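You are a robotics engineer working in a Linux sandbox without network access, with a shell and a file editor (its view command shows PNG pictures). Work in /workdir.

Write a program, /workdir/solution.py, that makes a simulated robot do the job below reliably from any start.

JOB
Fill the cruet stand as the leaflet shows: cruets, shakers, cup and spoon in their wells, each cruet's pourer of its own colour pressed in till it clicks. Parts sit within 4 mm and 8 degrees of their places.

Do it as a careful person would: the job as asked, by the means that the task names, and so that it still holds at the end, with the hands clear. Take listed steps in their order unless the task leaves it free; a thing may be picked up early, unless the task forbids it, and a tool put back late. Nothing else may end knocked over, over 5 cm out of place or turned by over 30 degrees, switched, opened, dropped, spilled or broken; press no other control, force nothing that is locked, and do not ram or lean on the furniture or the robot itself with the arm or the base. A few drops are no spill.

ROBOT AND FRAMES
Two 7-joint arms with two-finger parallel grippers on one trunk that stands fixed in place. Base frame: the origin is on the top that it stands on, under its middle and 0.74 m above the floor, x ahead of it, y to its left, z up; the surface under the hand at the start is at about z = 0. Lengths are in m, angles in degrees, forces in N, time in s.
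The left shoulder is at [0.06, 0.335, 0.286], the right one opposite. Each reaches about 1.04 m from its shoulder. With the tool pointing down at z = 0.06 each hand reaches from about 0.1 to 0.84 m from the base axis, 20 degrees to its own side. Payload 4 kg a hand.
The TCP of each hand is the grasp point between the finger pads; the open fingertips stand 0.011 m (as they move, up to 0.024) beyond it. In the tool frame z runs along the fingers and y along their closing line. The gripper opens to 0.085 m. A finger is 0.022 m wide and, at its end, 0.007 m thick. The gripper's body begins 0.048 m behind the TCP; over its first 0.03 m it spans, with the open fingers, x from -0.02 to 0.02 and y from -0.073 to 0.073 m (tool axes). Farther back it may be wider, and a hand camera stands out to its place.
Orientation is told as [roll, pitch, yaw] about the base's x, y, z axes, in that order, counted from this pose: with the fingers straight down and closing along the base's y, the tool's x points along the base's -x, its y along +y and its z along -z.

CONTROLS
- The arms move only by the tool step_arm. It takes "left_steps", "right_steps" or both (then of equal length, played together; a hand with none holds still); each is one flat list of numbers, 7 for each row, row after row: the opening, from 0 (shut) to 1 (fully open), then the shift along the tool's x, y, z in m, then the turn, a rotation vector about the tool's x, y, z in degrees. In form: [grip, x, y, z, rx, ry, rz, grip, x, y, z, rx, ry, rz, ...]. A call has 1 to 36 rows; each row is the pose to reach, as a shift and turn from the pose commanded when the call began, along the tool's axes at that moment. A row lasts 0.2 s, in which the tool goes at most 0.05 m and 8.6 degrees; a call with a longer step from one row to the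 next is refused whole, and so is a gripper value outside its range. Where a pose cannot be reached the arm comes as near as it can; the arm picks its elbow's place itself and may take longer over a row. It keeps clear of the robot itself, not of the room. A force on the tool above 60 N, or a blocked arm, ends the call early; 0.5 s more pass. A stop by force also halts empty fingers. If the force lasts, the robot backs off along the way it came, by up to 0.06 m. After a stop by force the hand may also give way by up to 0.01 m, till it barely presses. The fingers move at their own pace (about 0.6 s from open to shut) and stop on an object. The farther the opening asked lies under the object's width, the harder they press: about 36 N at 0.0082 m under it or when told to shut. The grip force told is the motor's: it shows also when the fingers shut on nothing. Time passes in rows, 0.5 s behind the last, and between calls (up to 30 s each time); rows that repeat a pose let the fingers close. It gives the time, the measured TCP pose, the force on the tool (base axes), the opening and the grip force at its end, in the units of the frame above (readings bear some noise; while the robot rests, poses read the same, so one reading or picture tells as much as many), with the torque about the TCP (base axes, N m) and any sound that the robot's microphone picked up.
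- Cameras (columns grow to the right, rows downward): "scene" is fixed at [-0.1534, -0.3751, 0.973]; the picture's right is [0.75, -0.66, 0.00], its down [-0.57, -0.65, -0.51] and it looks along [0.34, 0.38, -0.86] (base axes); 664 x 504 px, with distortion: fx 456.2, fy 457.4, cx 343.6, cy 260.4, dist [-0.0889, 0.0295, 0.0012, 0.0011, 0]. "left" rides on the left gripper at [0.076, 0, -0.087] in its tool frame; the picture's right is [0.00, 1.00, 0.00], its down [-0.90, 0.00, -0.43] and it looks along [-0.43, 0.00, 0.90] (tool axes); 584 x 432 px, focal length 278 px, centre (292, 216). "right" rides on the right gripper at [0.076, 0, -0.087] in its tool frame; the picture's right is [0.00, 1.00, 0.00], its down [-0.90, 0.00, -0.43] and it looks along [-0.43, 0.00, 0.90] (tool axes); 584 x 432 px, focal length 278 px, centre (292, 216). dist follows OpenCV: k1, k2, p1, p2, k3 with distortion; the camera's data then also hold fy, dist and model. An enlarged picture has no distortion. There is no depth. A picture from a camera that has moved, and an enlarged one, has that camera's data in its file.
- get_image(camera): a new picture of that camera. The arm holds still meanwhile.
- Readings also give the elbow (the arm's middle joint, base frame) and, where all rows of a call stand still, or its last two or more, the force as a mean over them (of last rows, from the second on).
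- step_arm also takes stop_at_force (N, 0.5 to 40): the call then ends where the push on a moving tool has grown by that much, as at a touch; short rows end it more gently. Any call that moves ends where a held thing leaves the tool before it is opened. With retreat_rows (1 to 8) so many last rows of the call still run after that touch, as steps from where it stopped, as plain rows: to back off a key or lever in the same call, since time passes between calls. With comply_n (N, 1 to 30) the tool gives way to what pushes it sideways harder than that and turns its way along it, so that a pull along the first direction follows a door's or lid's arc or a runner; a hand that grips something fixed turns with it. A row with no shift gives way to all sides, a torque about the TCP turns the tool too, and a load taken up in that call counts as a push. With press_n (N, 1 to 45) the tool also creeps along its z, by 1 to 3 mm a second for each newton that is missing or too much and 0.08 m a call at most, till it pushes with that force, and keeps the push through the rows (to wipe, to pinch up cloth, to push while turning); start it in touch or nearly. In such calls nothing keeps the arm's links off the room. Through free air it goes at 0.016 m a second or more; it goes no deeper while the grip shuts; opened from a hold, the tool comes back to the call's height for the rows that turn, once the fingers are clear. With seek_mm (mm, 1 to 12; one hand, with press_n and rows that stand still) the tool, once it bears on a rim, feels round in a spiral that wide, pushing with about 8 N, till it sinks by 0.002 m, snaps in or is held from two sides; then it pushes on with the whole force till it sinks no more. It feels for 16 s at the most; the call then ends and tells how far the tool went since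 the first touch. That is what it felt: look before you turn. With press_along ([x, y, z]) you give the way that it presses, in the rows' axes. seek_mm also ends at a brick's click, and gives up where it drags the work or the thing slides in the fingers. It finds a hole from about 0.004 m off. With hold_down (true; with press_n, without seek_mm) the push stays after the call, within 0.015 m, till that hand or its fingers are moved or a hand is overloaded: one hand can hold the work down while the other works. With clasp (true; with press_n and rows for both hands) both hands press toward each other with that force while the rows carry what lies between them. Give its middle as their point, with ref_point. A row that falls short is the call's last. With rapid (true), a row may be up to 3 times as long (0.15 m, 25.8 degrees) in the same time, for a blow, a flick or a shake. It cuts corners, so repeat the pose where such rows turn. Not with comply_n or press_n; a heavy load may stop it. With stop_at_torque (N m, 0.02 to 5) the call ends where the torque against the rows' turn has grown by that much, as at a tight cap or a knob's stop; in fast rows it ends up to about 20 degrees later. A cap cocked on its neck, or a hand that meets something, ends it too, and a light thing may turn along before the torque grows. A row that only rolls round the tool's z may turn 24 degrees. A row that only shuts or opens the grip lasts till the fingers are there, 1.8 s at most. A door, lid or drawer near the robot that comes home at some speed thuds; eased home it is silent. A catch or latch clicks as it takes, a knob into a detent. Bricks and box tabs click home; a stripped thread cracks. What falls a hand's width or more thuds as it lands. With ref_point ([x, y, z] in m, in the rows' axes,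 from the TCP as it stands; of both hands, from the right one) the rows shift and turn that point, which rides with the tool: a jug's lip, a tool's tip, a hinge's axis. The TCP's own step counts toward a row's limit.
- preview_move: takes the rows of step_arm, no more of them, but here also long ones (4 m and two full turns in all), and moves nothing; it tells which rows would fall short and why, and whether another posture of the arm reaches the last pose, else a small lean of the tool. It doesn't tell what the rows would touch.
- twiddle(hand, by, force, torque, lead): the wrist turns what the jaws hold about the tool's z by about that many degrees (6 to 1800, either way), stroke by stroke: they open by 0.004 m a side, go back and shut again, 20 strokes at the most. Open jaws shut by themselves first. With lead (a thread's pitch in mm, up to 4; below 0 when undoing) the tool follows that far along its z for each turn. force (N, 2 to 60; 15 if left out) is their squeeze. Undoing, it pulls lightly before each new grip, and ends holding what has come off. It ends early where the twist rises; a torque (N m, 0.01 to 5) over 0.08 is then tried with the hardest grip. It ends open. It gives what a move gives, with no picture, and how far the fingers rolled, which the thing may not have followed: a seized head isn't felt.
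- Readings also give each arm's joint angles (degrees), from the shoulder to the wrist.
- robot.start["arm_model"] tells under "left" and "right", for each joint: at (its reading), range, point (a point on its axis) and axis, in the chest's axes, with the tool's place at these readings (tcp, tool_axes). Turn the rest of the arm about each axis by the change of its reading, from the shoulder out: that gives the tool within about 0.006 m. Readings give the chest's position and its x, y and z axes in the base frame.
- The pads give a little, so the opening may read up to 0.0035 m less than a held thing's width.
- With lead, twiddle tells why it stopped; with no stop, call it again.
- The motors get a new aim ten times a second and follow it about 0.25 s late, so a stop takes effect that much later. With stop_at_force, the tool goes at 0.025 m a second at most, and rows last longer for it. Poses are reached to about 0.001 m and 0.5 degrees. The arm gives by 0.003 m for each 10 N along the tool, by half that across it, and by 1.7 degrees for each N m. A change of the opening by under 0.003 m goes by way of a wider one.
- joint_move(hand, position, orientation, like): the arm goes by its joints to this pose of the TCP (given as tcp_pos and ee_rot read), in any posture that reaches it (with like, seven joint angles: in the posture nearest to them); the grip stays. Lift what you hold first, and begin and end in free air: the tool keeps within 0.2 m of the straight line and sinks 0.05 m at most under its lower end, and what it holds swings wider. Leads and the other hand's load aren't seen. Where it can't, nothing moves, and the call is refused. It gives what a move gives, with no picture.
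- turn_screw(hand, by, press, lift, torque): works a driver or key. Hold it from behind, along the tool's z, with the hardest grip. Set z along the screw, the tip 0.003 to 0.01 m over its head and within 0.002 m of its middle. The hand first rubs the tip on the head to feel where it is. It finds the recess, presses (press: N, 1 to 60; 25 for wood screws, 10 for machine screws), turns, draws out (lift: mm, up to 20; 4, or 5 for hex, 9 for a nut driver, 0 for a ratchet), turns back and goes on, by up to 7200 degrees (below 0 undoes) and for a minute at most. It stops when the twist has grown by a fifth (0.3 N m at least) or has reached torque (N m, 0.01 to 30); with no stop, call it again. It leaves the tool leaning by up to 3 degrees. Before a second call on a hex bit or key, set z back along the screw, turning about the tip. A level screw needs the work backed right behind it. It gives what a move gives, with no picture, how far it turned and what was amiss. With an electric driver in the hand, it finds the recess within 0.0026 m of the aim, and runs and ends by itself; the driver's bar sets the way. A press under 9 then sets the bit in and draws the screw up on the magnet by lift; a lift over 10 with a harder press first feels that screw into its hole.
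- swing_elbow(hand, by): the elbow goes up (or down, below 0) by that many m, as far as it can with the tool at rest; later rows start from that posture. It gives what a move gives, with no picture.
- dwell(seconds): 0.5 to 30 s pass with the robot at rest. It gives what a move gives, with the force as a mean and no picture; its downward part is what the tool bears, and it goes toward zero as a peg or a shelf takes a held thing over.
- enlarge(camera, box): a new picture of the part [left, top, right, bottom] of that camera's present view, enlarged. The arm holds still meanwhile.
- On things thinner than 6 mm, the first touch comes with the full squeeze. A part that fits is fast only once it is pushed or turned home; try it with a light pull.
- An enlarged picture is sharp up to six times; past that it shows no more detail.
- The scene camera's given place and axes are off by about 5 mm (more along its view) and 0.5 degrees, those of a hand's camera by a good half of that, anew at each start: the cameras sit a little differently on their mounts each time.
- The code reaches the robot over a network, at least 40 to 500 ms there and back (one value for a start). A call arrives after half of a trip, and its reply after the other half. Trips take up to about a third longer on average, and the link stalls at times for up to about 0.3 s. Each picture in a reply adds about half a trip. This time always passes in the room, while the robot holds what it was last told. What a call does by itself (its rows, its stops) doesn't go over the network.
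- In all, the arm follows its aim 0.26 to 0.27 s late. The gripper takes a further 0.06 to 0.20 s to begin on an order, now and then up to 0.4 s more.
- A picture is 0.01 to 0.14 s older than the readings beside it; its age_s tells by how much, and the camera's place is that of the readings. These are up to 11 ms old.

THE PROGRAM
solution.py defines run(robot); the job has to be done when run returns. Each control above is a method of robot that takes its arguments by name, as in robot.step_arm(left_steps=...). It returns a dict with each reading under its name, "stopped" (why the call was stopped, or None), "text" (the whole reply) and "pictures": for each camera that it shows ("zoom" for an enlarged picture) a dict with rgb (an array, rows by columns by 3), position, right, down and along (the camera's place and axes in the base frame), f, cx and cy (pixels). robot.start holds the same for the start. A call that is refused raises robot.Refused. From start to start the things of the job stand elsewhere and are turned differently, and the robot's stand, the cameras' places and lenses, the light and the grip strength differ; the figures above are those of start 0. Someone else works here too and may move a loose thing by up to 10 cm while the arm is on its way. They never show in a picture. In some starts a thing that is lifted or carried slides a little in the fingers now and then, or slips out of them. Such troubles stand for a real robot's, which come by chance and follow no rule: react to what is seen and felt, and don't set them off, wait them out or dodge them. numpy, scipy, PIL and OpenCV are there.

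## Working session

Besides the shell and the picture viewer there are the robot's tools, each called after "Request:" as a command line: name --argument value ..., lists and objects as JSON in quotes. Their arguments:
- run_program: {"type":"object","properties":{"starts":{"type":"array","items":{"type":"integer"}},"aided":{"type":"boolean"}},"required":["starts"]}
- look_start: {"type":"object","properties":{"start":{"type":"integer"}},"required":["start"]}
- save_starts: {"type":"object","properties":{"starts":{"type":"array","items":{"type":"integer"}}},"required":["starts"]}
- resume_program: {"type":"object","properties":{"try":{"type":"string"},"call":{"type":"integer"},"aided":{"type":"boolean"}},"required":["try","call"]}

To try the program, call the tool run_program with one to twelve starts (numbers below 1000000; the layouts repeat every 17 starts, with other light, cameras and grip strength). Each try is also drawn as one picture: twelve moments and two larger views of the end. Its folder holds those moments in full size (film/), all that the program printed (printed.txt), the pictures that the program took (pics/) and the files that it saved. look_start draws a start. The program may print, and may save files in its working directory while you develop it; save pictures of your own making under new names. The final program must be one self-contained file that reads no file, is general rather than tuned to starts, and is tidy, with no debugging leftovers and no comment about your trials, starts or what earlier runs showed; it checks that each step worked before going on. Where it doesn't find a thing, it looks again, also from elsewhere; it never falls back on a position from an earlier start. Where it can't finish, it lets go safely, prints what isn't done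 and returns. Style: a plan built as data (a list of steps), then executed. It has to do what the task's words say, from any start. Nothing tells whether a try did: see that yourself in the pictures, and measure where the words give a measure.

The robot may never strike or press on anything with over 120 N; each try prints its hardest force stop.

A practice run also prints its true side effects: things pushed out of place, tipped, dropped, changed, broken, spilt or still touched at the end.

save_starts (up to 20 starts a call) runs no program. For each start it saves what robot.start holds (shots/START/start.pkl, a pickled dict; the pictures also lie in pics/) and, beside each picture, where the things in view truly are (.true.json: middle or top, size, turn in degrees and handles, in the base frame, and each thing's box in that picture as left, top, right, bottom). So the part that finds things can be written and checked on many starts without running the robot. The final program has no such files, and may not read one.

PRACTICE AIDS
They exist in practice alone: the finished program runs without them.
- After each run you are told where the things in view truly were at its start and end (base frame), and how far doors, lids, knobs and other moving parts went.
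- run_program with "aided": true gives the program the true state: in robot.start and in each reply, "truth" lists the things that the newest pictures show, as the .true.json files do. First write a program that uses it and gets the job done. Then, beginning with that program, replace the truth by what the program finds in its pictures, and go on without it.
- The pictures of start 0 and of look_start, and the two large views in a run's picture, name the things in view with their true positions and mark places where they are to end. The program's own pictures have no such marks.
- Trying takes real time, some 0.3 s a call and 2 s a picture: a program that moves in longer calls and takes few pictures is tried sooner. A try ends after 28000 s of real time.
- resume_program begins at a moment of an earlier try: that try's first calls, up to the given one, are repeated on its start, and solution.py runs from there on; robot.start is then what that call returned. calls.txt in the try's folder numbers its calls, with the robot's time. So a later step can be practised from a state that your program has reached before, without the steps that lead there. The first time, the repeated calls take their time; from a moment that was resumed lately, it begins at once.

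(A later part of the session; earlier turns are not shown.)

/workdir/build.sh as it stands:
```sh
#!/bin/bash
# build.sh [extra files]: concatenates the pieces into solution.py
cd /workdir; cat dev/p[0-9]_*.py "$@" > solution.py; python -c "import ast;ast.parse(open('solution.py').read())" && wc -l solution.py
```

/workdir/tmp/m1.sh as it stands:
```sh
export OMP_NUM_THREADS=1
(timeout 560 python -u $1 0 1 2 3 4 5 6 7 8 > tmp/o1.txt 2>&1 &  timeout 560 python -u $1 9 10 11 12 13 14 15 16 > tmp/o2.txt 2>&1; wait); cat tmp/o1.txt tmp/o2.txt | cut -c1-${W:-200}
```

```bash
cd /workdir && cat dev/p5_find.py
```

```text
# ---------------------------------------------------------------- finding things

TABLE = np.array([[0.0, -0.8], [0.76, 0.8]])
WIDE_SEARCH = np.array([16, 12, 8, 6, 4, 3]) * MM
NEAR_SEARCH = np.array([7, 5, 3.5, 2.5, 1.5]) * MM
FINE_SEARCH = np.array([2.5, 1.5, 1, 1]) * MM
FAINT, CLEAR = 0.14, 0.28
LABEL_ARC = 61


def by_worth(entries):
    return max(entries, key=lambda entry: entry[0])


def edge_marks(thing, view, others):
    """For each point of the thing's outline: how plainly an edge shows there (0 to 1), and pixels per metre."""
    _, pixels, normals, density = view.outline(thing, others)
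    if len(pixels) < 5:
        return np.zeros((2, 0))
    offsets = np.maximum(0.6 * MM * density, 0.8)[:, None] * [-1, 0, 1]
    middles = pixels[:, None] + normals[:, None] * offsets[..., None]
    across, along = (norm(sample(view.features, middles + way[:, None]) - sample(view.features, middles - way[:, None]))
                     for way in (normals, normals[:, ::-1] * [1, -1]))
    return np.clip((across - along) / (across + 8), 0, 1).max(1), density


def support(thing, views, others):
    """How well the pictures bear out the thing's edges and its tones, from 0 to 1."""
    edges, tones = np.zeros(2), np.zeros((len(thing.paint), 2))
    for view in views:
        plainness, density = edge_marks(thing, view, others)
        if not len(density):
            continue
        edges += density.mean() * np.array([plainness.sum(), len(density)])
        for total, (tone, marks) in zip(tones, thing.paint):
            places, outward = moved(thing.pose, marks).transpose(1, 0, 2)
            facing = np.maximum(np.sum(outward * unit(view.pose[:3, 3] - places), 1) - 0.25, 0) ** 2
            facing *= density.mean() * view.sees(places + 0.5 * MM * outward, [thing, *others])
            total += [facing @ view.lens.palette[tone][view.cell_at(places)], facing.sum()]
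    shares = 0.2 + 0.8 * tones[:, 0] / (tones[:, 1] + 20)
    return edges[0] / (edges[1] + 5000) * np.exp(np.average(np.log(shares), weights=(tones[:, 1] + 1) ** 0.6))


class Votes:
    """For a lattice of points: in what share of the pictures each shows a tone."""

    def __init__(self, views, tones, region, heights, step, covered=()):
        self.low, self.step = np.append(region[0], heights[0]), step
        size = tuple(int(n) for n in (region[1] - region[0]) / step + 1)
        totals = np.zeros((len(heights), size[1], size[0], len(tones) + 1), np.float32)
        for view in views:
            free = view.open.copy()
            for thing in covered:
                view.paint_over(free, thing.skin)
            layers = np.dstack([view.tone(tone) * free for tone in tones] + [free]).astype(np.float32)
            layers = cv2.GaussianBlur(layers, (0, 0), 0.3 * step * view.f / max(view.pose[2, 3], 0.15))
            camera = np.array([[view.f, 0, view.middle[0]], [0, view.f, view.middle[1]], [0, 0, 1]]) @ view.pose[:3, :3].T
            for total, z in zip(totals, heights):
                plane = camera @ np.column_stack([EX * step, EY * step, np.append(region[0], z) - view.pose[:3, 3]])
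                total += cv2.warpPerspective(layers, plane, size, flags=cv2.INTER_LINEAR | cv2.WARP_INVERSE_MAP)
        self.shares = {tone: (totals[..., i] / (totals[..., -1] + 0.4)).T.copy() for i, tone in enumerate(tones)}

    def at(self, tone, points):
        cells = np.rint((points - self.low) / self.step).astype(np.int32)
        return self.shares[tone].ravel()[np.ravel_multi_index(np.moveaxis(cells, -1, 0), self.shares[tone].shape, mode="clip")]

    def peaks(self, tone, count):
        """The places of the clearest small blots."""
        shares = self.shares[tone]
        blots = (ndimage.gaussian_filter(shares, (2.5, 2.5, 1.5)) - ndimage.gaussian_filter(shares, (7, 7, 0))).max(2)
        x, y = np.nonzero((blots == ndimage.maximum_filter(blots, 7)) & (blots > max(0.04, 0.25 * blots.max())))
        return self.low[:2] + self.step * np.column_stack([x, y])[np.argsort(-blots[x, y])[:count]]

    def best(self, marks, halo, poses):
        """Of these poses, the one that puts the marks on their tones and the halo off the first, with its worth."""
        poses = poses.reshape(-1, 4, 4)
        worth = sum(self.at(tone, carry(poses, points)).sum(1) for tone, points in marks)
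        worth = worth / sum(len(points) for _, points in marks) - self.at(marks[0][0], carry(poses, halo)).mean(1)
        return worth.max(), poses[worth.argmax()]


def find_furniture(thing, views, others):
    """A large thing that stands flat on the table at its likeliest place, after its support."""
    tone, places = thing.paint[0][0], thing.paint[0][1][:, 0]
    low, high = places.min(0) / MM - 28, places.max(0) / MM + 28
    halo = rectangle(low[0], high[0], low[1], high[1], low[2] + 28, 30)[:, 0]
    faces_robot = thing.shape is LEAFLET
    if faces_robot:
        halo = halo[halo[:, 1] < places[:, 1].min()]
    votes = Votes(views, [tone], TABLE, np.arange(places[:, 2].min(), places[:, 2].max() + 8 * MM, 8 * MM), 8 * MM, others)
    spots = grid(np.arange(0.13, 0.7, 0.02), np.arange(-0.5, 0.5, 0.02),
                 np.arange(-120, -59, 10) if faces_robot else np.arange(0, 180, 15))
    nudges = flat(*grid(*[np.arange(-5, 6) * 4 * MM] * 2, np.arange(-12, 13, 2)).T)
    found = []
    for _ in range(2):
        pose = votes.best([(tone, places)], halo, flat(*spots.T))[1]
        spots = spots[norm(spots[:, :2] - pose[:2, 3]) > 0.2]
        pose = votes.best([(tone, places)], halo, pose @ nudges)[1]
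        for yaw in [0] if faces_robot else [0, 90, 180, 270]:
            guess = fit(thing.at(pose @ flat(0, 0, yaw)), views, leeway(15, 0, 0, 5), WIDE_SEARCH, others)
            found.append((support(guess, views, others), guess))
    return by_worth(found)


def calibrated(stand, views):
    """The stand, whichever way round it is, fitted together with the lenses, which are left adjusted."""
    lenses, trials = list(dict.fromkeys(view.lens for view in views)), []
    given = [(lens.mount, lens.stretch) for lens in lenses]
    for yaw, aside in itertools.product((0, 180), (0, -12 * MM, 12 * MM)):
        guess = fit(stand.at(stand.pose @ flat(0, aside, yaw)), views, leeway(15, 0, 0, 5), WIDE_SEARCH[1:])
        for lens in lenses * 2:
            guess = fit(guess, [view for view in views if view.lens is lens], leeway(10, 0, 0, 3),
                        np.array([12, 8, 5, 3, 2, 1, 1]) * MM, lens=lens)
        trials.append((support(guess, views, []), guess, [(lens.mount, lens.stretch) for lens in lenses]))
        for lens, setting in zip(lenses, given):
            lens.mount, lens.stretch = setting
    _, stand, settings = by_worth(trials)
    for lens, setting in zip(lenses, settings):
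        lens.mount, lens.stretch = setting
    return stand


def table_ends(views):
    """The y of the wall on the right and of the table's left end: the two long edges that run ahead."""
    ys = np.arange(-0.95, 0.95, 0.003)
    points = grid(np.arange(0.1, 0.62, 0.01), ys, [0]).reshape(-1, len(ys), 3)
    total, count = 0, 0.5
    for view in views:
        seen, features = (sample(image, view.project(points)) for image in (view.open, view.features))
        seen = seen[:, 4:] * seen[:, :-4]
        total, count = total + seen * norm(features[:, 4:] - features[:, :-4]), count + seen
    strength, ys = np.percentile(total / count, 30, axis=0), ys[2:-2]
    return ys[np.argmax(strength * (ys < -0.35))], ys[np.argmax(strength * (ys > 0.35))]


def clearance(points, things, most=0.09):
    """Distance from points to the table and to the things on it."""
    gaps = np.minimum(points[..., 2], most)
    low, high = points.reshape(-1, 3).min(0, initial=9) - most, points.reshape(-1, 3).max(0, initial=-9) + most
    for thing in things:
        if (thing.low < high).all() and (thing.high > low).all():
            near = ((points > thing.low - most) & (points < thing.high + most)).all(-1)
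            gaps[near] = np.minimum(gaps[near], thing.distance(points[near]))
    return gaps


def ground(places, things):
    """The height of the table's or the furniture's top at these places."""
    furniture = [thing for thing in things if isinstance(thing.shape, Blocks)]
    column = (places * [1, 1, 0])[..., None, :] + EZ * np.arange(1, STAND_TOP, 2)[:, None] * MM
    return np.sum(clearance(column, furniture, MM) < 0, -1) * 2 * MM


def unrest(thing, others):
    """How far the thing is sunk into others, or could still drop or tip."""
    gaps = clearance(thing.skin, others, 0.04)
    behind = np.maximum(ring(8) @ (thing.centre - thing.skin).T, 0)
    return max(-gaps.min(), (gaps + 0.3 * behind).min(1).max())


def merit(thing, views, others):
    odds = 0.9 if thing.shape is SPOON and thing.pose[2, 1] > 0.5 else 1
    return odds * support(thing, views, others) / (1 + (max(unrest(thing, others) - 2.5 * MM, 0) / (10 * MM)) ** 2)


def showing(views, thing, count=5):
    """The nearest of the views that show the thing."""
    views = [view for view in views if view.sees(thing.skin).mean() > 0.5]
    return sorted(views, key=lambda view: norm(view.pose[:3, 3] - thing.centre) / view.f)[:count]


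def settle(thing, views, others, reaches=NEAR_SEARCH):
    """A loose thing fitted to the pictures, upright on what is under it if it stands, after its merit."""
    free = fit(thing, views, leeway(6, 5, 10, 10), reaches, others)
    best = merit(free, views, others), free
    if thing.shape is not SPOON and angle(free.pose[:3, 2], EZ) < 25:
        standing = thing.at(flat(*free.centre[:2], heading(free.pose), ground(free.centre, others)))
        standing = fit(standing, views, leeway(6, 0, 0, 0), reaches, others)
        if (worth := merit(standing, views, others)) > 0.92 * best[0]:
            return worth, standing
    return best


def polish(thing, views, others):
    """The best of settling a thing either way round, also from a little along its axis."""
    found = []
    for reverse in (False, True):
        if reverse and thing.shape is SPOON:
            thing = thing.at(thing.pose @ frame(0 * EX, turn(EZ, 180)))
        elif reverse:
            thing = thing.spun(turn(np.cross(thing.pose[:3, 2], EZ) + 1e-3 * EX, 180))
        for slide in (0, -8 * MM, 8 * MM):
            found.append(settle(thing.at(shifted(thing.pose, slide * thing.pose[:3, 2])), views, others))
    return by_worth(found)


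def leaning(tilts, step=15, roll=0):
    """Attitudes whose z leans by these angles, to every side; at no roll their -y looks upward."""
    return np.vstack([turn(EZ, np.arange(0, 360, step)) @ turn(EX, -tilt) @ turn(EZ, roll) for tilt in tilts])


def attitudes(shape):
    """Groups of attitudes that a loose thing may rest in."""
    if shape is SPOON:
        return [leaning((64, 73, 82), 7.5), leaning((91, 102), 7.5), leaning((80, 92), 7.5, 180)]
    groups = [np.eye(3)[None], leaning((83, 90, 97)), leaning((20,), 30), leaning((45, 65), 20)]
    return groups + [turn(EX, 180)[None]] * (shape is not POURER)


def find_part(part, views, others, region):
    """A loose part at its likeliest place, after its merit."""
    shape, tones = part.shape, [tone for tone, _ in part.paint]
    votes = Votes(views, tones, region, np.arange(2, 126, 4) * MM, 4 * MM,
                  [thing for thing in others if not isinstance(thing.shape, Blocks)])
    marks = [(tone, patches[:, 0] - 0.08 * shape.reach * patches[:, 1] * (shape is not SPOON)) for tone, patches in part.paint]
    anchor = SPOON.seat[:3, 3] if shape is SPOON else marks[0][1].mean(0)
    halo = shape.centre + np.random.default_rng(0).uniform(-1, 1, (6000, 3)) * (shape.reach + 9 * MM)
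    halo = halo[np.argsort(np.abs(shape.distance(halo) - 9 * MM))[:40]]
    guesses = []
    for peak in votes.peaks(tones[0], 12):
        corner = np.append(peak - 0.16, 0)
        relief = ground(corner + grid(*[np.arange(54) * 6 * MM] * 2, [0]), others).reshape(54, 54)
        relief = ndimage.minimum_filter(relief, 3)

        def resting(spot, step, spins):
            poses = frame(np.append(spot, 0) + grid(*[np.arange(-2, 3) * step] * 2, [0])[:, None], spins) @ frame(-anchor)
            skin = carry(poses, shape.skin[::2])
            x, y = np.moveaxis(np.clip(np.rint((skin - corner)[..., :2] / (6 * MM)).astype(int), 0, 53), -1, 0)
            return shifted(poses, EZ * (relief[x, y] - skin[..., 2]).max(-1)[..., None])

        for spins in attitudes(shape):
            worth, pose = votes.best(marks, halo, resting(peak, shape.reach / 5, spins))
            guesses.append(votes.best(marks, halo, resting(carry(pose, anchor[None])[0, :2], 3.5 * MM, spins)))
    guesses.sort(key=lambda guess: -guess[0])
    guesses = [part.at(pose) for worth, pose in guesses[:14] if worth > 0.4 * guesses[0][0]]
    if not guesses:
        return 0.0, part
    part = by_worth(settle(guess, showing(views, guess), others) for guess in guesses)[1]
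    views = showing(views, part)
    best = polish(part, views, others)
    if best[0] < CLEAR:
        pivot = np.vstack([points for _, points in marks]).mean(0)
        for spin in leaning((20, 50, 88), 30):
            guess = part.at(frame(carry(part.pose, pivot[None])[0], spin) @ frame(-pivot))
            guess = part.at(shifted(guess.pose, EZ * (ground(guess.centre, others) - guess.skin[:, 2].min())))
            best = by_worth([best, settle(guess, views, others, WIDE_SEARCH[1:])])
        best = polish(best[1], views, others)
    return best


def find_parts(parts, views, others, region):
    """Several loose parts; where two claim one place, the one that fits it better gets it."""
    found = [(*find_part(part, views, others, region), len(others)) for part in parts]
    others, accepted = list(others), []
    while found:
        found.sort(key=lambda entry: entry[0])
        worth, part, known = found.pop()
        rivals = others[known:]
        if rivals and worth > 0 and (worth < CLEAR or clearance((part.skin + part.centre) / 2, rivals).min() < 0):
            found.append((*find_part(part, views, others, region), len(others)))
        elif worth > FAINT:
            accepted.append(part)
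            others.append(part)
    return accepted


def in_fingers(held, tool, pads, views, others):
    """A held part fitted to the pictures: it may have slid or pivoted between the pads, and a bowl may have rolled."""
    by_bowl = held.shape is SPOON and local(held.pose, pads)[2] > 0.095
    shifts = np.vstack([tool[:3, :3], np.zeros((3, 3))]) * [4 * MM, (1.5 if by_bowl else 0.5) * MM, 4 * MM]
    spins = np.radians([6, 4, 6] if by_bowl else [0.7, 2.5, 0.7])

    def fitted(guess, spin, shift, reaches=NEAR_SEARCH[1:]):
        guess = guess.at(frame(pads + shift, from_vector(np.radians(spin))) @ shifted(guess.pose, -pads))
        turns = np.vstack([np.cross(tool[:3, :3].T, guess.centre - pads).T, tool[:3, :3]]) * spins
        guess = fit(guess, views, np.hstack([shifts, turns]), reaches, others)
        marks = np.concatenate([edge_marks(guess, view, others)[0] for view in views])
        slide, pivot = norm(local(guess.pose, pads) - local(held.pose, pads)), apart(guess.pose, held.pose)[1]
        return marks.sum() / (len(marks) + 30) / (1 + slide / (2 * MM)) ** 0.1 / (1 + pivot / 2) ** 0.08, guess

    axis, drops = tool[:3, 1], -EZ * MM * np.array([[0], [5], [10]])
    guesses = [(0 * axis, shift) for shift in (*drops, *grid((-8, 0, 8), [0], (0, 8, 16)) @ tool[:3, :3].T * MM)]
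    guesses += [(side * pivot * axis, drop) for pivot in (8, 18, 30, 45, 60, 80) for side in (-1, 1) for drop in drops[::2]]
    if by_bowl:
        guesses += [(held.pose[:3, :3] @ spin, 0) for spin in grid((-8, 0, 8), (-12, 0, 12), (-30, -15, 0, 15, 30))]
    best = by_worth([fitted(held, 0 * axis, 0, FINE_SEARCH)] + [fitted(held, *guess) for guess in guesses])
    return by_worth([best] + [fitted(best[1], pivot * axis, drop - drops[1], NEAR_SEARCH[2:])
                              for pivot in (-3, 0, 3) for drop in drops])[1]


def labelled(cruet, views, others):
    """The cruet turned about its axis so that its label lies towards its -y, and how plainly the label shows."""
    out, heights = ring(360), np.array([41, 51, 58, 65, 75])
    points = carry(cruet.pose, ((22.3 * out[:, None] + EZ * heights[:, None]) * MM).reshape(-1, 3))
    paler, changes, weights, squareness = np.zeros((4, 360))
    for view in views:
        sight = view.pose[:3, 3] - points[2::5]
        square = np.clip(np.sum(out @ cruet.pose[:3, :3].T * unit(sight), 1) / 0.2 - 1.3, 0, 1.5)
        square *= view.sees(points, [cruet, *others]).reshape(360, 5).all(1)
        weight = square ** 2 * view.f / norm(sight)
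        blue = sample(view.rgb, view.project(points))[:, 2].reshape(360, 5) + 8
        paper, glass = blue[:, 1:4].max(1), blue[:, ::4].mean(1)
        paler += weight * np.clip(np.log(paper / glass) / 0.3 - 1, -1, 1)
        changes += weight * np.gradient(paper - glass)
        weights, squareness = weights + weight, np.maximum(squareness, square)
    trust = np.minimum(squareness, 1) / (weights + 1)
    evidence = paler * trust
    window = ndimage.gaussian_filter1d(ndimage.uniform_filter1d(evidence, 2 * LABEL_ARC + 1, mode="wrap"), 1.5, mode="wrap")
    window += 0.01 * ndimage.gaussian_filter1d(evidence, 40, mode="wrap")
    changes = ndimage.gaussian_filter1d(changes * trust, 2.5, mode="wrap")
    ends = np.roll(changes, LABEL_ARC) - np.roll(changes, -LABEL_ARC)
    middle = np.argmax(ends + 20 * window * (np.abs(wrap(np.arange(360) - window.argmax())) < 14))
    bare = max(-evidence[(middle + side * (LABEL_ARC + np.arange(4, 12))) % 360].mean() for side in (-1, 1))
    return cruet.at(cruet.pose @ flat(0, 0, middle + 90.0)), min(1.5 * window[middle], bare)


CRUETS = {"oil cruet": "green", "balsamic cruet": "purple", "lemon cruet": "yellow", "syrup cruet": "orange"}


def all_things():
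    wood = patch(grid(np.linspace(-122, 122, 9), [-64, -38, -14, 22, 42, 64], [STAND_TOP]), EZ)
    bamboo = patch(grid(*[np.linspace(-112, 112, 6)] * 2, [12]), EZ)
    furniture = [Thing("stand", STAND, [("walnut", wood)]), Thing("drying board", DRYING_BOARD, [("bamboo", bamboo)]),
                 Thing("bamboo board", BOARD, [("bamboo", bamboo)]), Thing("leaflet", LEAFLET, [("white", LEAFLET.face)])]
    parts = [Thing(name, CRUET, [(tone, CRUET.band(10, 25, 40, 76, 86, 96, 110))]) for name, tone in CRUETS.items()]
    parts += [Thing(tone + " pourer", POURER, [(tone, POURER.band(17, 22, 27, 29)), ("black", POURER.band(7))])
              for tone in CRUETS.values()]
    parts += [Thing(name, SHAKER, [("steel", np.vstack([disc(68, 14), SHAKER.band(60)])), (tone, SHAKER.band(5, 20, 34, 51))])
              for name, tone in (("salt shaker", "white"), ("pepper shaker", "black"))]
    parts += [Thing("cup", CUP, [("steel", np.vstack([disc(56, 27), disc(56, 18), CUP.band(28)]))]),
              Thing("spoon", SPOON, [("steel", SPOON.face)])]
    return furniture, parts
```

```bash
cd /workdir && W=300 bash tmp/m1.sh mock.py
```

```text
0 sim1205 cpu63 watch 55/70  adj:bal10 adj:lem8 spo:r90/45 adj:spo5 OK
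1 sim1372 cpu45 watch 60/67  bal>rest:l125/44 adj:bal180 adj:lem15 adj:syr20 spo>rest:r75/14 spo:l30/14 adj:spo5 OK
2 sim1356 cpu34 watch 58/76  adj:oil8 adj:lem27 pep>rest:l110/35 spo:l60/45 adj:spo5 OK
3 sim1372 cpu85 watch 53/72  spo>rest:r90/14 adj:oil38 yel>rest:r90/27 spo:r30/14 adj:spo5 OK
4 sim1481 cpu47 watch 54/70  bal>rest:l125/44 adj:bal25 sal>rest:l90/35 spo>rest:r110/14 spo:r45/14 adj:spo5 OK
5 sim1281 cpu40 watch 54/74  adj:syr17 pep>rest:l90/35 spo:r37/14 adj:spo5 OK
6 sim1229 cpu36 watch 55/77  bal>rest:l90/44 adj:oil75 spo:r60/14 adj:spo5 OK
7 sim1340 cpu39 watch 57/66  sal>rest:r45/35 bal>rest:l90/44 adj:bal7 spo>rest:r110/14 spo:l37/14 adj:spo5 OK
8 sim1175 cpu38 watch 56/70  nowatch:syr adj:syr15 spo:r60/45 adj:spo5 OK
9 sim1172 cpu47 watch 58/68  adj:bal25 pep>rest:l90/35 spo:r30/14 adj:spo5 OK
10 sim1302 cpu52 watch 58/70  adj:bal12 adj:syr13 spo>rest:r90/14 spo:r37/14 adj:spo5 OK
11 sim1353 cpu45 watch 57/71  lem>rest:l90/44 adj:oil20 adj:syr4 sal>rest:r110/35 spo>rest:r110/14 spo:l37/14 adj:spo5 OK
12 sim1368 cpu56 watch 56/77  spo>rest:l75/14 oil>rest:l90/44 adj:oil9 adj:bal16 adj:lem11 spo:r37/14 adj:spo5 OK
13 sim1309 cpu37 watch 56/68  lem>rest:l90/44 adj:lem20 spo>rest:l90/14 spo:r37/14 adj:spo5 OK
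14 sim1399 cpu36 watch 58/71  lem>rest:l90/44 sal>rest:l135/35 spo>rest:r90/14 spo:r45/14 adj:spo5 OK
15 sim1166 cpu26 watch 60/75  adj:lem60 adj:syr6 spo:l45/14 adj:spo5 OK
16 sim1404 cpu38 watch 53/77  lem>rest:l90/44 adj:lem15 pep>rest:l90/35 spo>rest:r75/14 spo:l45/14 adj:spo5 OK
```

```bash
cd /workdir && sed -i 's/^PATIENCE, _CAP = .*/PATIENCE, _CAP = 2400, 2800/' dev/x_debug.py && ./build.sh dev/x_debug.py && cp -r dev dev_019 && ls runs | tail -3
```

```text
2428 solution.py
018_start6
018_start7
018_start9
```

Request:
run_program --starts '[34,35,36,37,38,41,42,44,46,47,49,50]' --aided true

```text
start 34: the program did not end by itself; ended at 277 s after 149 calls; force stops 0; side effects: ds balsamic is still touched; picture: runs/019_start34/film.png
truly, at the start (base frame, m): cruet stand middle [0.322, 0.069, 0.019], turned -93.0 degrees; oil cruet middle [0.457, 0.24, 0.071], turned 36.0 degrees; balsamic cruet middle [0.39, 0.538, 0.059], turned 90.0 degrees; lemon cruet middle [0.2, 0.432, 0.059], turned 11.0 degrees; syrup cruet middle [0.262, 0.269, 0.071], turned -105.0 degrees; steel mixing cup middle [0.193, -0.181, 0.028], turned -32.0 degrees; steel tablespoon middle [0.288, -0.117, 0.024], turned 104.0 degrees; salt shaker middle [0.306, 0.335, 0.047], turned 127.0 degrees; pepper shaker middle [0.181, 0.206, 0.035], turned -59.0 degrees; green pourer middle [0.205, -0.346, 0.029], turned 59.0 degrees; purple pourer middle [0.488, -0.341, 0.041], turned -26.0 degrees; yellow pourer middle [0.2, -0.262, 0.029], turned 152.0 degrees; orange pourer middle [0.442, -0.252, 0.041], turned 15.0 degrees; leaflet middle [0.62, 0.042, 0.133], turned -92.0 degrees; drying board middle [0.372, -0.238, 0.018], turned -90.0 degrees;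 bamboo board middle [0.359, 0.361, 0.006], turned -90.0 degrees
truly, at the end (base frame, m): cruet stand middle [0.322, 0.069, 0.019], turned -93.0 degrees; oil cruet middle [0.368, 0.167, 0.073], turned -92.0 degrees; balsamic cruet middle [0.365, 0.1, 0.123], turned -93.0 degrees; lemon cruet middle [0.2, 0.432, 0.059], turned 11.0 degrees; syrup cruet middle [0.262, 0.269, 0.071], turned -105.0 degrees; steel mixing cup middle [0.193, -0.181, 0.028], turned -32.0 degrees; steel tablespoon middle [0.288, -0.117, 0.024], turned 104.0 degrees; salt shaker middle [0.306, 0.335, 0.047], turned 127.0 degrees; pepper shaker middle [0.181, 0.206, 0.035], turned -59.0 degrees; green pourer middle [0.205, -0.346, 0.029], turned 59.0 degrees; purple pourer middle [0.488, -0.341, 0.041], turned -26.0 degrees; yellow pourer middle [0.2, -0.262, 0.029], turned 152.0 degrees; orange pourer middle [0.442, -0.252, 0.041], turned 15.0 degrees; leaflet middle [0.62, 0.042, 0.133], turned -92.0 degrees; bamboo board middle [0.359, 0.361, 0.006], turned -90.0 degrees; drying board middle [0.372, -0.238, 0.018], turned -90.0 degrees

start 35: the program ran to its end; ended at 2120 s after 1343 calls; force stops 0; side effects: none; picture: runs/019_start35/film.png
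truly, at the start (base frame, m): cruet stand middle [0.277, -0.098, 0.019], turned 2.0 degrees; oil cruet middle [0.289, 0.386, 0.059], turned -101.0 degrees; balsamic cruet middle [0.247, 0.464, 0.022], turned -134.0 degrees; lemon cruet middle [0.14, 0.165, 0.022], turned 92.0 degrees; syrup cruet middle [0.416, 0.348, 0.059], turned 166.0 degrees; steel mixing cup middle [0.459, -0.266, 0.04], turned -154.0 degrees; steel tablespoon middle [0.32, -0.506, 0.012], turned 3.0 degrees; salt shaker middle [0.28, 0.12, 0.047], turned -151.0 degrees; pepper shaker middle [0.436, 0.175, 0.047], turned -93.0 degrees; green pourer middle [0.42, -0.552, 0.029], turned -10.0 degrees; purple pourer middle [0.223, -0.541, 0.029], turned -117.0 degrees; yellow pourer middle [0.349, -0.272, 0.025], turned -92.0 degrees; orange pourer middle [0.368, -0.295, 0.041], turned -51.0 degrees; drying board middle [0.354, -0.375, 0.018], turned -89.0 degrees; leaflet middle [0.63, -0.084, 0.133], turned -89.0 degrees
truly, at the end (base frame, m): cruet stand middle [0.277, -0.098, 0.019], turned 2.0 degrees; oil cruet middle [0.174, -0.059, 0.073], turned 0.0 degrees; balsamic cruet middle [0.242, -0.058, 0.073], turned 0.0 degrees; lemon cruet middle [0.309, -0.055, 0.073], turned 3.0 degrees; syrup cruet middle [0.375, -0.053, 0.073], turned 3.0 degrees; steel mixing cup middle [0.184, -0.137, 0.042], turned 133.0 degrees; steel tablespoon middle [0.251, -0.121, 0.081], turned 2.0 degrees; salt shaker middle [0.315, -0.126, 0.049], turned -149.0 degrees; pepper shaker middle [0.378, -0.124, 0.049], turned -87.0 degrees; green pourer middle [0.174, -0.059, 0.147], turned -128.0 degrees; purple pourer middle [0.242, -0.058, 0.147], turned -71.0 degrees; yellow pourer middle [0.309, -0.055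, 0.147], turned 63.0 degrees; orange pourer middle [0.375, -0.053, 0.147], turned -125.0 degrees
261s the lemon cruet may have been moved
1104s the pepper shaker may have been moved
1736s no way to take the spoon
2120s The cruet stand is filled.
truth: all good cpu 180 views 291

start 36: the program ran to its end; ended at 1892 s after 1131 calls; force stops 0; side effects: none; picture: runs/019_start36/film.png
truly, at the start (base frame, m): cruet stand middle [0.34, 0.125, 0.019], turned -179.0 degrees; oil cruet middle [0.348, 0.358, 0.071], turned -35.0 degrees; balsamic cruet middle [0.26, 0.287, 0.059], turned -123.0 degrees; lemon cruet middle [0.472, 0.262, 0.059], turned 93.0 degrees; syrup cruet middle [0.256, 0.628, 0.059], turned 91.0 degrees; steel mixing cup middle [0.326, -0.134, 0.04], turned -32.0 degrees; steel tablespoon middle [0.242, -0.253, 0.008], turned 53.0 degrees; salt shaker middle [0.392, 0.435, 0.047], turned -142.0 degrees; pepper shaker middle [0.174, 0.441, 0.018], turned 89.0 degrees; green pourer middle [0.405, 0.019, 0.013], turned 29.0 degrees; purple pourer middle [0.408, -0.063, 0.041], turned 114.0 degrees; yellow pourer middle [0.35, -0.276, 0.029], turned 102.0 degrees; orange pourer middle [0.337, 0.007, 0.029], turned 157.0 degrees; drying board middle [0.356, -0.137, 0.018], turned -90.0 degrees; bamboo board middle [0.356, 0.453, 0.006], turned -90.0 degrees; leaflet middle [0.623, 0.101, 0.133], turned -92.0 degrees
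truly, at the end (base frame, m): cruet stand middle [0.34, 0.125, 0.019], turned -179.0 degrees; oil cruet middle [0.44, 0.084, 0.073], turned -179.0 degrees; balsamic cruet middle [0.374, 0.085, 0.073], turned -179.0 degrees; lemon cruet middle [0.307, 0.082, 0.073], turned 179.0 degrees; syrup cruet middle [0.24, 0.081, 0.073], turned -179.0 degrees; steel mixing cup middle [0.434, 0.163, 0.042], turned 28.0 degrees; steel tablespoon middle [0.364, 0.147, 0.081], turned -179.0 degrees; salt shaker middle [0.304, 0.155, 0.049], turned 143.0 degrees; pepper shaker middle [0.239, 0.154, 0.049], turned -81.0 degrees; green pourer middle [0.44, 0.084, 0.147], turned -133.0 degrees; purple pourer middle [0.374, 0.085, 0.147], turned 85.0 degrees; yellow pourer middle [0.307, 0.082, 0.147], turned -79.0 degrees; orange pourer middle [0.24, 0.081, 0.147], turned -143.0 degrees
220s the oil cruet slipped out of the fingers
221s the left arm was stopped on its way
1892s The cruet stand is filled.
truth: all good cpu 113 views 236

start 37: the program ran to its end; ended at 1880 s after 1166 calls; force stops 0; side effects: none; picture: runs/019_start37/film.png
truly, at the start (base frame, m): cruet stand middle [0.23, 0.01, 0.019], turned -86.0 degrees; oil cruet middle [0.193, 0.358, 0.059], turned 63.0 degrees; balsamic cruet middle [0.44, 0.121, 0.059], turned 148.0 degrees; lemon cruet middle [0.439, 0.312, 0.071], turned 39.0 degrees; syrup cruet middle [0.225, 0.233, 0.071], turned 13.0 degrees; steel mixing cup middle [0.549, -0.325, 0.026], turned -68.0 degrees; steel tablespoon middle [0.41, -0.168, 0.008], turned 56.0 degrees; salt shaker middle [0.461, 0.396, 0.047], turned 137.0 degrees; pepper shaker middle [0.455, 0.236, 0.047], turned -91.0 degrees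; green pourer middle [0.183, -0.402, 0.029], turned -174.0 degrees; purple pourer middle [0.341, -0.39, 0.041], turned -53.0 degrees; yellow pourer middle [0.27, -0.482, 0.013], turned 1.0 degrees; orange pourer middle [0.473, -0.146, 0.029], turned 105.0 degrees; leaflet middle [0.628, 0.0, 0.133], turned -90.0 degrees; drying board middle [0.357, -0.292, 0.018], turned -88.0 degrees
truly, at the end (base frame, m): cruet stand middle [0.23, 0.01, 0.019], turned -86.0 degrees; oil cruet middle [0.264, 0.114, 0.073], turned -86.0 degrees; balsamic cruet middle [0.269, 0.047, 0.073], turned -86.0 degrees; lemon cruet middle [0.274, -0.021, 0.073], turned -87.0 degrees; syrup cruet middle [0.279, -0.089, 0.073], turned -84.0 degrees; steel mixing cup middle [0.189, 0.101, 0.042], turned -24.0 degrees; steel tablespoon middle [0.207, 0.033, 0.081], turned -86.0 degrees; salt shaker middle [0.202, -0.029, 0.049], turned 67.0 degrees; pepper shaker middle [0.209, -0.092, 0.049], turned 139.0 degrees; green pourer middle [0.264, 0.114, 0.147], turned 117.0 degrees; purple pourer middle [0.269, 0.047, 0.147], turned 148.0 degrees; yellow pourer middle [0.274, -0.021, 0.147], turned -76.0 degrees; orange pourer middle [0.279, -0.089, 0.147], turned -160.0 degrees
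1509s the spoon may have been moved
1880s The cruet stand is filled.
truth: all good cpu 145 views 250

start 38: the program ran to its end; ended at 2460 s after 1216 calls; force stops 0; side effects: none; picture: runs/019_start38/film.png
truly, at the start (base frame, m): cruet stand middle [0.316, 0.058, 0.019], turned -90.0 degrees; oil cruet middle [0.208, 0.358, 0.059], turned 100.0 degrees; balsamic cruet middle [0.163, 0.403, 0.022], turned -84.0 degrees; lemon cruet middle [0.377, 0.336, 0.071], turned -17.0 degrees; syrup cruet middle [0.277, 0.26, 0.071], turned -115.0 degrees; steel mixing cup middle [0.345, -0.169, 0.04], turned 111.0 degrees; steel tablespoon middle [0.162, -0.132, 0.004], turned 129.0 degrees; salt shaker middle [0.546, 0.363, 0.017], turned -89.0 degrees; pepper shaker middle [0.356, 0.516, 0.035], turned 158.0 degrees; green pourer middle [0.332, -0.501, 0.013], turned -91.0 degrees; purple pourer middle [0.421, 0.143, 0.029], turned -76.0 degrees; yellow pourer middle [0.215, -0.331, 0.029], turned 5.0 degrees; orange pourer middle [0.45, -0.21, 0.041], turned -105.0 degrees; leaflet middle [0.615, 0.054, 0.133], turned -91.0 degrees; drying board middle [0.356, -0.237, 0.018], turned -90.0 degrees; bamboo board middle [0.362, 0.347, 0.006], turned -88.0 degrees
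truly, at the end (base frame, m): cruet stand middle [0.316, 0.058, 0.019], turned -90.0 degrees; oil cruet middle [0.357, 0.158, 0.073], turned -90.0 degrees; balsamic cruet middle [0.357, 0.092, 0.073], turned -90.0 degrees; lemon cruet middle [0.358, 0.025, 0.073], turned -88.0 degrees; syrup cruet middle [0.358, -0.044, 0.073], turned -90.0 degrees; steel mixing cup middle [0.28, 0.151, 0.042], turned -158.0 degrees; steel tablespoon middle [0.297, 0.084, 0.08], turned -90.0 degrees; salt shaker middle [0.285, 0.022, 0.049], turned 21.0 degrees; pepper shaker middle [0.286, -0.042, 0.049], turned -126.0 degrees; green pourer middle [0.724, -0.478, 0.013], turned -2.0 degrees; purple pourer middle [0.357, 0.092, 0.147], turned -121.0 degrees; yellow pourer middle [0.358, 0.025, 0.147], turned -24.0 degrees; orange pourer middle [0.358, -0.044, 0.147], turned -152.0 degrees
1306s the green pourer slipped out of the fingers
1498s no way to take the green pourer
1800s the salt shaker may have been moved
2460s Not done: the green pourer is not in its place; the spoon is not in its place.
truth: ['green pourer 746mm t93 y88', 'spoon 4mm t5 y0'] cpu 132 views 263

start 41: the program ran to its end; ended at 1766 s after 1004 calls; force stops 0; side effects: none; picture: runs/019_start41/film.png
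truly, at the start (base frame, m): cruet stand middle [0.308, -0.05, 0.019], turned -90.0 degrees; oil cruet middle [0.322, 0.376, 0.071], turned -121.0 degrees; balsamic cruet middle [0.558, 0.319, 0.022], turned -88.0 degrees; lemon cruet middle [0.206, 0.342, 0.059], turned 25.0 degrees; syrup cruet middle [0.453, 0.398, 0.071], turned -167.0 degrees; steel mixing cup middle [0.388, -0.488, 0.033], turned 177.0 degrees; steel tablespoon middle [0.332, -0.369, 0.016], turned 146.0 degrees; pepper shaker middle [0.172, 0.167, 0.018], turned -85.0 degrees; green pourer middle [0.194, -0.028, 0.029], turned -140.0 degrees; purple pourer middle [0.456, 0.01, 0.029], turned 173.0 degrees; yellow pourer middle [0.438, -0.195, 0.029], turned -117.0 degrees; orange pourer middle [0.389, -0.356, 0.041], turned 40.0 degrees; leaflet middle [0.613, -0.071, 0.133], turned -93.0 degrees; drying board middle [0.347, -0.335, 0.018], turned -92.0 degrees; bamboo board middle [0.359, 0.272, 0.006], turned -86.0 degrees
truly, at the end (base frame, m): cruet stand middle [0.308, -0.05, 0.019], turned -90.0 degrees; oil cruet middle [0.349, 0.05, 0.073], turned -91.0 degrees; balsamic cruet middle [0.351, -0.018, 0.073], turned -91.0 degrees; lemon cruet middle [0.35, -0.084, 0.073], turned -91.0 degrees; syrup cruet middle [0.351, -0.151, 0.073], turned -91.0 degrees; steel mixing cup middle [0.272, 0.043, 0.042], turned -18.0 degrees; steel tablespoon middle [0.287, -0.025, 0.081], turned -90.0 degrees; salt shaker middle [0.279, -0.087, 0.049], turned 109.0 degrees; pepper shaker middle [0.278, -0.15, 0.049], turned 8.0 degrees; green pourer middle [0.349, 0.05, 0.147], turned 112.0 degrees; purple pourer middle [0.351, -0.018, 0.147], turned 128.0 degrees; yellow pourer middle [0.35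, -0.084, 0.147], turned -163.0 degrees; orange pourer middle [0.351, -0.151, 0.147], turned 101.0 degrees
1766s The cruet stand is filled.
truth: all good cpu 99 views 207

start 42: the program ran to its end; ended at 2415 s after 1498 calls; force stops 0; side effects: none; picture: runs/019_start42/film.png
truly, at the start (base frame, m): cruet stand middle [0.192, -0.132, 0.019], turned 171.0 degrees; oil cruet middle [0.435, 0.116, 0.071], turned 64.0 degrees; balsamic cruet middle [0.421, -0.05, 0.059], turned -3.0 degrees; lemon cruet middle [0.205, 0.255, 0.059], turned -59.0 degrees; syrup cruet middle [0.176, 0.022, 0.059], turned 128.0 degrees; steel mixing cup middle [0.469, -0.537, 0.04], turned 7.0 degrees; steel tablespoon middle [0.256, -0.536, 0.024], turned -147.0 degrees; pepper shaker middle [0.262, 0.061, 0.047], turned 22.0 degrees; green pourer middle [0.417, -0.427, 0.041], turned 105.0 degrees; purple pourer middle [0.442, -0.258, 0.029], turned -103.0 degrees; yellow pourer middle [0.192, -0.351, 0.029], turned 59.0 degrees; orange pourer middle [0.385, -0.509, 0.041], turned -162.0 degrees; leaflet middle [0.625, -0.118, 0.133], turned -89.0 degrees; drying board middle [0.369, -0.49, 0.018], turned -92.0 degrees; bamboo board middle [0.364, 0.143, 0.006], turned -85.0 degrees
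truly, at the end (base frame, m): cruet stand middle [0.192, -0.132, 0.019], turned 171.0 degrees; oil cruet middle [0.285, -0.19, 0.073], turned 167.0 degrees; balsamic cruet middle [0.218, -0.177, 0.073], turned 172.0 degrees; lemon cruet middle [0.151, -0.168, 0.073], turned 170.0 degrees; syrup cruet middle [0.085, -0.158, 0.073], turned 171.0 degrees; steel mixing cup middle [0.469, -0.537, 0.04], turned 7.0 degrees; steel tablespoon middle [0.22, -0.114, 0.081], turned 171.0 degrees; salt shaker middle [0.16, -0.096, 0.049], turned -152.0 degrees; pepper shaker middle [0.097, -0.086, 0.049], turned -62.0 degrees; green pourer middle [0.285, -0.19, 0.147], turned -42.0 degrees; purple pourer middle [0.218, -0.177, 0.147], turned 161.0 degrees; yellow pourer middle [0.151, -0.168, 0.147], turned -146.0 degrees; orange pourer middle [0.085, -0.158, 0.147], turned 83.0 degrees
1367s no way to take the cup
2414s Not done: the cup is not in its place.
truth: ['cup 462mm t0 y-164'] cpu 150 views 375

start 44: the program ran to its end; ended at 1771 s after 949 calls; force stops 0; side effects: none; picture: runs/019_start44/film.png
truly, at the start (base frame, m): cruet stand middle [0.21, 0.084, 0.019], turned -172.0 degrees; oil cruet middle [0.393, 0.437, 0.071], turned 83.0 degrees; balsamic cruet middle [0.471, 0.149, 0.059], turned -10.0 degrees; lemon cruet middle [0.399, 0.197, 0.059], turned 169.0 degrees; syrup cruet middle [0.432, 0.308, 0.071], turned 115.0 degrees; steel mixing cup middle [0.207, -0.321, 0.033], turned 165.0 degrees; steel tablespoon middle [0.414, -0.15, 0.014], turned 175.0 degrees; salt shaker middle [0.43, 0.518, 0.035], turned 62.0 degrees; pepper shaker middle [0.469, 0.453, 0.047], turned -4.0 degrees; green pourer middle [0.398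, -0.25, 0.041], turned 59.0 degrees; purple pourer middle [0.456, -0.173, 0.041], turned 25.0 degrees; yellow pourer middle [0.225, -0.401, 0.029], turned 6.0 degrees; orange pourer middle [0.324, -0.316, 0.041], turned 84.0 degrees; leaflet middle [0.621, 0.099, 0.133], turned -93.0 degrees; drying board middle [0.356, -0.237, 0.018], turned -90.0 degrees; bamboo board middle [0.356, 0.353, 0.006], turned -90.0 degrees
truly, at the end (base frame, m): cruet stand middle [0.21, 0.084, 0.019], turned -172.0 degrees; oil cruet middle [0.317, 0.056, 0.073], turned -172.0 degrees; balsamic cruet middle [0.249, 0.048, 0.073], turned -174.0 degrees; lemon cruet middle [0.183, 0.038, 0.073], turned -173.0 degrees; syrup cruet middle [0.117, 0.029, 0.073], turned -175.0 degrees; steel mixing cup middle [0.298, 0.133, 0.042], turned 156.0 degrees; steel tablespoon middle [0.232, 0.11, 0.081], turned -172.0 degrees; salt shaker middle [0.171, 0.111, 0.049], turned -110.0 degrees; pepper shaker middle [0.107, 0.1, 0.049], turned -46.0 degrees; green pourer middle [0.317, 0.056, 0.147], turned -67.0 degrees; purple pourer middle [0.249, 0.048, 0.147], turned -146.0 degrees; yellow pourer middle [0.183, 0.038, 0.147], turned 163.0 degrees; orange pourer middle [0.117, 0.029, 0.147], turned 42.0 degrees
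1043s the pepper shaker slipped out of the fingers
1390s the spoon may have been moved
1735s the right arm was stopped on its way
1771s The cruet stand is filled.
truth: all good cpu 106 views 191

start 46: the program ran to its end; ended at 1587 s after 1020 calls; force stops 0; side effects: none; picture: runs/019_start46/film.png
truly, at the start (base frame, m): cruet stand middle [0.316, -0.042, 0.019], turned -90.0 degrees; oil cruet middle [0.57, 0.293, 0.022], turned 85.0 degrees; balsamic cruet middle [0.183, 0.25, 0.059], turned 123.0 degrees; lemon cruet middle [0.448, 0.228, 0.071], turned 100.0 degrees; syrup cruet middle [0.27, 0.213, 0.071], turned 104.0 degrees; steel mixing cup middle [0.441, -0.344, 0.04], turned 83.0 degrees; steel tablespoon middle [0.4, -0.098, 0.039], turned 61.0 degrees; salt shaker middle [0.238, 0.428, 0.035], turned 45.0 degrees; pepper shaker middle [0.24, 0.326, 0.047], turned -132.0 degrees; green pourer middle [0.324, -0.451, 0.041], turned -155.0 degrees; purple pourer middle [0.467, -0.035, 0.029], turned -131.0 degrees; yellow pourer middle [0.211, -0.132, 0.029], turned 110.0 degrees; orange pourer middle [0.445, -0.253, 0.029], turned -97.0 degrees; drying board middle [0.348, -0.374, 0.018], turned -100.0 degrees; leaflet middle [0.61, -0.031, 0.133], turned -89.0 degrees; bamboo board middle [0.361, 0.237, 0.006], turned -90.0 degrees
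truly, at the end (base frame, m): cruet stand middle [0.316, -0.042, 0.019], turned -90.0 degrees; oil cruet middle [0.359, 0.058, 0.073], turned -92.0 degrees; balsamic cruet middle [0.357, -0.008, 0.073], turned -92.0 degrees; lemon cruet middle [0.357, -0.076, 0.073], turned -89.0 degrees; syrup cruet middle [0.358, -0.144, 0.073], turned -90.0 degrees; steel mixing cup middle [0.28, 0.052, 0.042], turned -171.0 degrees; steel tablespoon middle [0.294, -0.017, 0.081], turned -90.0 degrees; salt shaker middle [0.287, -0.077, 0.049], turned -105.0 degrees; pepper shaker middle [0.287, -0.141, 0.049], turned 79.0 degrees; green pourer middle [0.359, 0.058, 0.147], turned 116.0 degrees; purple pourer middle [0.357, -0.008, 0.147], turned -178.0 degrees; yellow pourer middle [0.357, -0.076, 0.147], turned 5.0 degrees; orange pourer middle [0.358, -0.144, 0.147], turned -157.0 degrees
1586s The cruet stand is filled.
truth: all good cpu 109 views 210

start 47: the program ran to its end; ended at 1444 s after 929 calls; force stops 0; side effects: none; picture: runs/019_start47/film.png
truly, at the start (base frame, m): cruet stand middle [0.287, -0.031, 0.019], turned -94.0 degrees; oil cruet middle [0.194, 0.273, 0.059], turned 86.0 degrees; balsamic cruet middle [0.197, 0.353, 0.059], turned -113.0 degrees; lemon cruet middle [0.562, 0.264, 0.022], turned -90.0 degrees; steel mixing cup middle [0.178, -0.228, 0.028], turned -36.0 degrees; steel tablespoon middle [0.227, -0.448, 0.007], turned -144.0 degrees; salt shaker middle [0.434, 0.397, 0.035], turned -171.0 degrees; pepper shaker middle [0.357, 0.156, 0.047], turned 105.0 degrees; green pourer middle [0.306, -0.514, 0.029], turned 58.0 degrees; purple pourer middle [0.426, -0.044, 0.029], turned -107.0 degrees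; yellow pourer middle [0.396, -0.292, 0.041], turned -114.0 degrees; orange pourer middle [0.489, -0.308, 0.029], turned -75.0 degrees; leaflet middle [0.609, -0.029, 0.133], turned -87.0 degrees; drying board middle [0.356, -0.337, 0.018], turned -90.0 degrees
truly, at the end (base frame, m): cruet stand middle [0.287, -0.031, 0.019], turned -94.0 degrees; oil cruet middle [0.337, 0.065, 0.073], turned -95.0 degrees; balsamic cruet middle [0.331, -0.001, 0.073], turned -95.0 degrees; lemon cruet middle [0.326, -0.069, 0.073], turned -93.0 degrees; syrup cruet middle [0.322, -0.134, 0.073], turned -95.0 degrees; steel mixing cup middle [0.257, 0.065, 0.042], turned -12.0 degrees; steel tablespoon middle [0.267, -0.003, 0.081], turned -94.0 degrees; salt shaker middle [0.253, -0.065, 0.049], turned 79.0 degrees; pepper shaker middle [0.249, -0.129, 0.049], turned 28.0 degrees; green pourer middle [0.337, 0.065, 0.147], turned 53.0 degrees; purple pourer middle [0.331, -0.001, 0.147], turned -157.0 degrees; yellow pourer middle [0.326, -0.069, 0.147], turned 34.0 degrees; orange pourer middle [0.322, -0.134, 0.147], turned -79.0 degrees
1444s The cruet stand is filled.
truth: all good cpu 88 views 195

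start 49: the program ran to its end; ended at 1732 s after 913 calls; force stops 0; side effects: none; picture: runs/019_start49/film.png
truly, at the start (base frame, m): cruet stand middle [0.245, 0.163, 0.019], turned 74.0 degrees; oil cruet middle [0.446, 0.524, 0.071], turned 14.0 degrees; balsamic cruet middle [0.376, 0.557, 0.071], turned 29.0 degrees; lemon cruet middle [0.185, 0.36, 0.059], turned 124.0 degrees; syrup cruet middle [0.47, 0.442, 0.071], turned 51.0 degrees; steel mixing cup middle [0.467, -0.166, 0.04], turned 125.0 degrees; steel tablespoon middle [0.371, -0.095, 0.016], turned 121.0 degrees; salt shaker middle [0.211, 0.513, 0.035], turned -54.0 degrees; pepper shaker middle [0.4, 0.273, 0.035], turned 129.0 degrees; green pourer middle [0.395, -0.276, 0.041], turned -96.0 degrees; purple pourer middle [0.474, -0.269, 0.041], turned -180.0 degrees; yellow pourer middle [0.451, -0.013, 0.029], turned -51.0 degrees; orange pourer middle [0.214, -0.149, 0.029], turned 45.0 degrees; leaflet middle [0.608, 0.132, 0.133], turned -88.0 degrees; drying board middle [0.35, -0.156, 0.018], turned -86.0 degrees; bamboo board middle [0.356, 0.453, 0.006], turned -90.0 degrees
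truly, at the end (base frame, m): cruet stand middle [0.245, 0.163, 0.019], turned 74.0 degrees; oil cruet middle [0.175, 0.078, 0.073], turned 74.0 degrees; balsamic cruet middle [0.194, 0.142, 0.073], turned 74.0 degrees; lemon cruet middle [0.214, 0.208, 0.073], turned 74.0 degrees; syrup cruet middle [0.234, 0.272, 0.073], turned 74.0 degrees; steel mixing cup middle [0.252, 0.064, 0.042], turned -162.0 degrees; steel tablespoon middle [0.258, 0.132, 0.081], turned 74.0 degrees; salt shaker middle [0.284, 0.19, 0.049], turned -131.0 degrees; pepper shaker middle [0.302, 0.25, 0.049], turned 68.0 degrees; green pourer middle [0.175, 0.078, 0.147], turned -99.0 degrees; purple pourer middle [0.194, 0.142, 0.147], turned -61.0 degrees; yellow pourer middle [0.214, 0.208, 0.147], turned -89.0 degrees; orange pourer middle [0.234, 0.272, 0.147], turned 133.0 degrees
924s the yellow pourer slipped out of the fingers
1732s The cruet stand is filled.
truth: all good cpu 86 views 198

start 50: the program ran to its end; ended at 1726 s after 1002 calls; force stops 0; side effects: none; picture: runs/019_start50/film.png
truly, at the start (base frame, m): cruet stand middle [0.31, -0.008, 0.019], turned -20.0 degrees; oil cruet middle [0.329, 0.3, 0.071], turned 72.0 degrees; balsamic cruet middle [0.198, 0.312, 0.059], turned -15.0 degrees; lemon cruet middle [0.465, 0.455, 0.022], turned 1.0 degrees; syrup cruet middle [0.267, 0.201, 0.071], turned 91.0 degrees; steel mixing cup middle [0.255, -0.485, 0.028], turned -7.0 degrees; steel tablespoon middle [0.407, -0.492, 0.004], turned -112.0 degrees; salt shaker middle [0.248, 0.431, 0.035], turned 107.0 degrees; pepper shaker middle [0.32, 0.431, 0.017], turned -1.0 degrees; green pourer middle [0.158, -0.342, 0.013],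 turned -128.0 degrees; purple pourer middle [0.169, -0.253, 0.013], turned -99.0 degrees; yellow pourer middle [0.323, -0.251, 0.041], turned 78.0 degrees; orange pourer middle [0.338, -0.169, 0.029], turned 73.0 degrees; leaflet middle [0.615, -0.07, 0.133], turned -92.0 degrees; drying board middle [0.347, -0.335, 0.018], turned -95.0 degrees; bamboo board middle [0.367, 0.254, 0.006], turned -89.0 degrees
truly, at the end (base frame, m): cruet stand middle [0.31, -0.008, 0.019], turned -20.0 degrees; oil cruet middle [0.229, 0.066, 0.073], turned -20.0 degrees; balsamic cruet middle [0.293, 0.044, 0.073], turned -20.0 degrees; lemon cruet middle [0.356, 0.02, 0.073], turned -21.0 degrees; syrup cruet middle [0.418, -0.002, 0.073], turned -20.0 degrees; steel mixing cup middle [0.21, -0.01, 0.042], turned -159.0 degrees; steel tablespoon middle [0.278, -0.02, 0.081], turned -20.0 degrees; salt shaker middle [0.333, -0.048, 0.049], turned -90.0 degrees; pepper shaker middle [0.394, -0.07, 0.049], turned -22.0 degrees; green pourer middle [0.229, 0.066, 0.147], turned -42.0 degrees; purple pourer middle [0.293, 0.044, 0.147], turned 14.0 degrees; yellow pourer middle [0.356, 0.02, 0.147], turned 162.0 degrees; orange pourer middle [0.418, -0.002, 0.147], turned 68.0 degrees
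384s the lemon cruet slipped out of the fingers
1215s the pepper shaker may have been moved
1340s the cup slipped out of the fingers
1726s The cruet stand is filled.
truth: all good cpu 97 views 214
```

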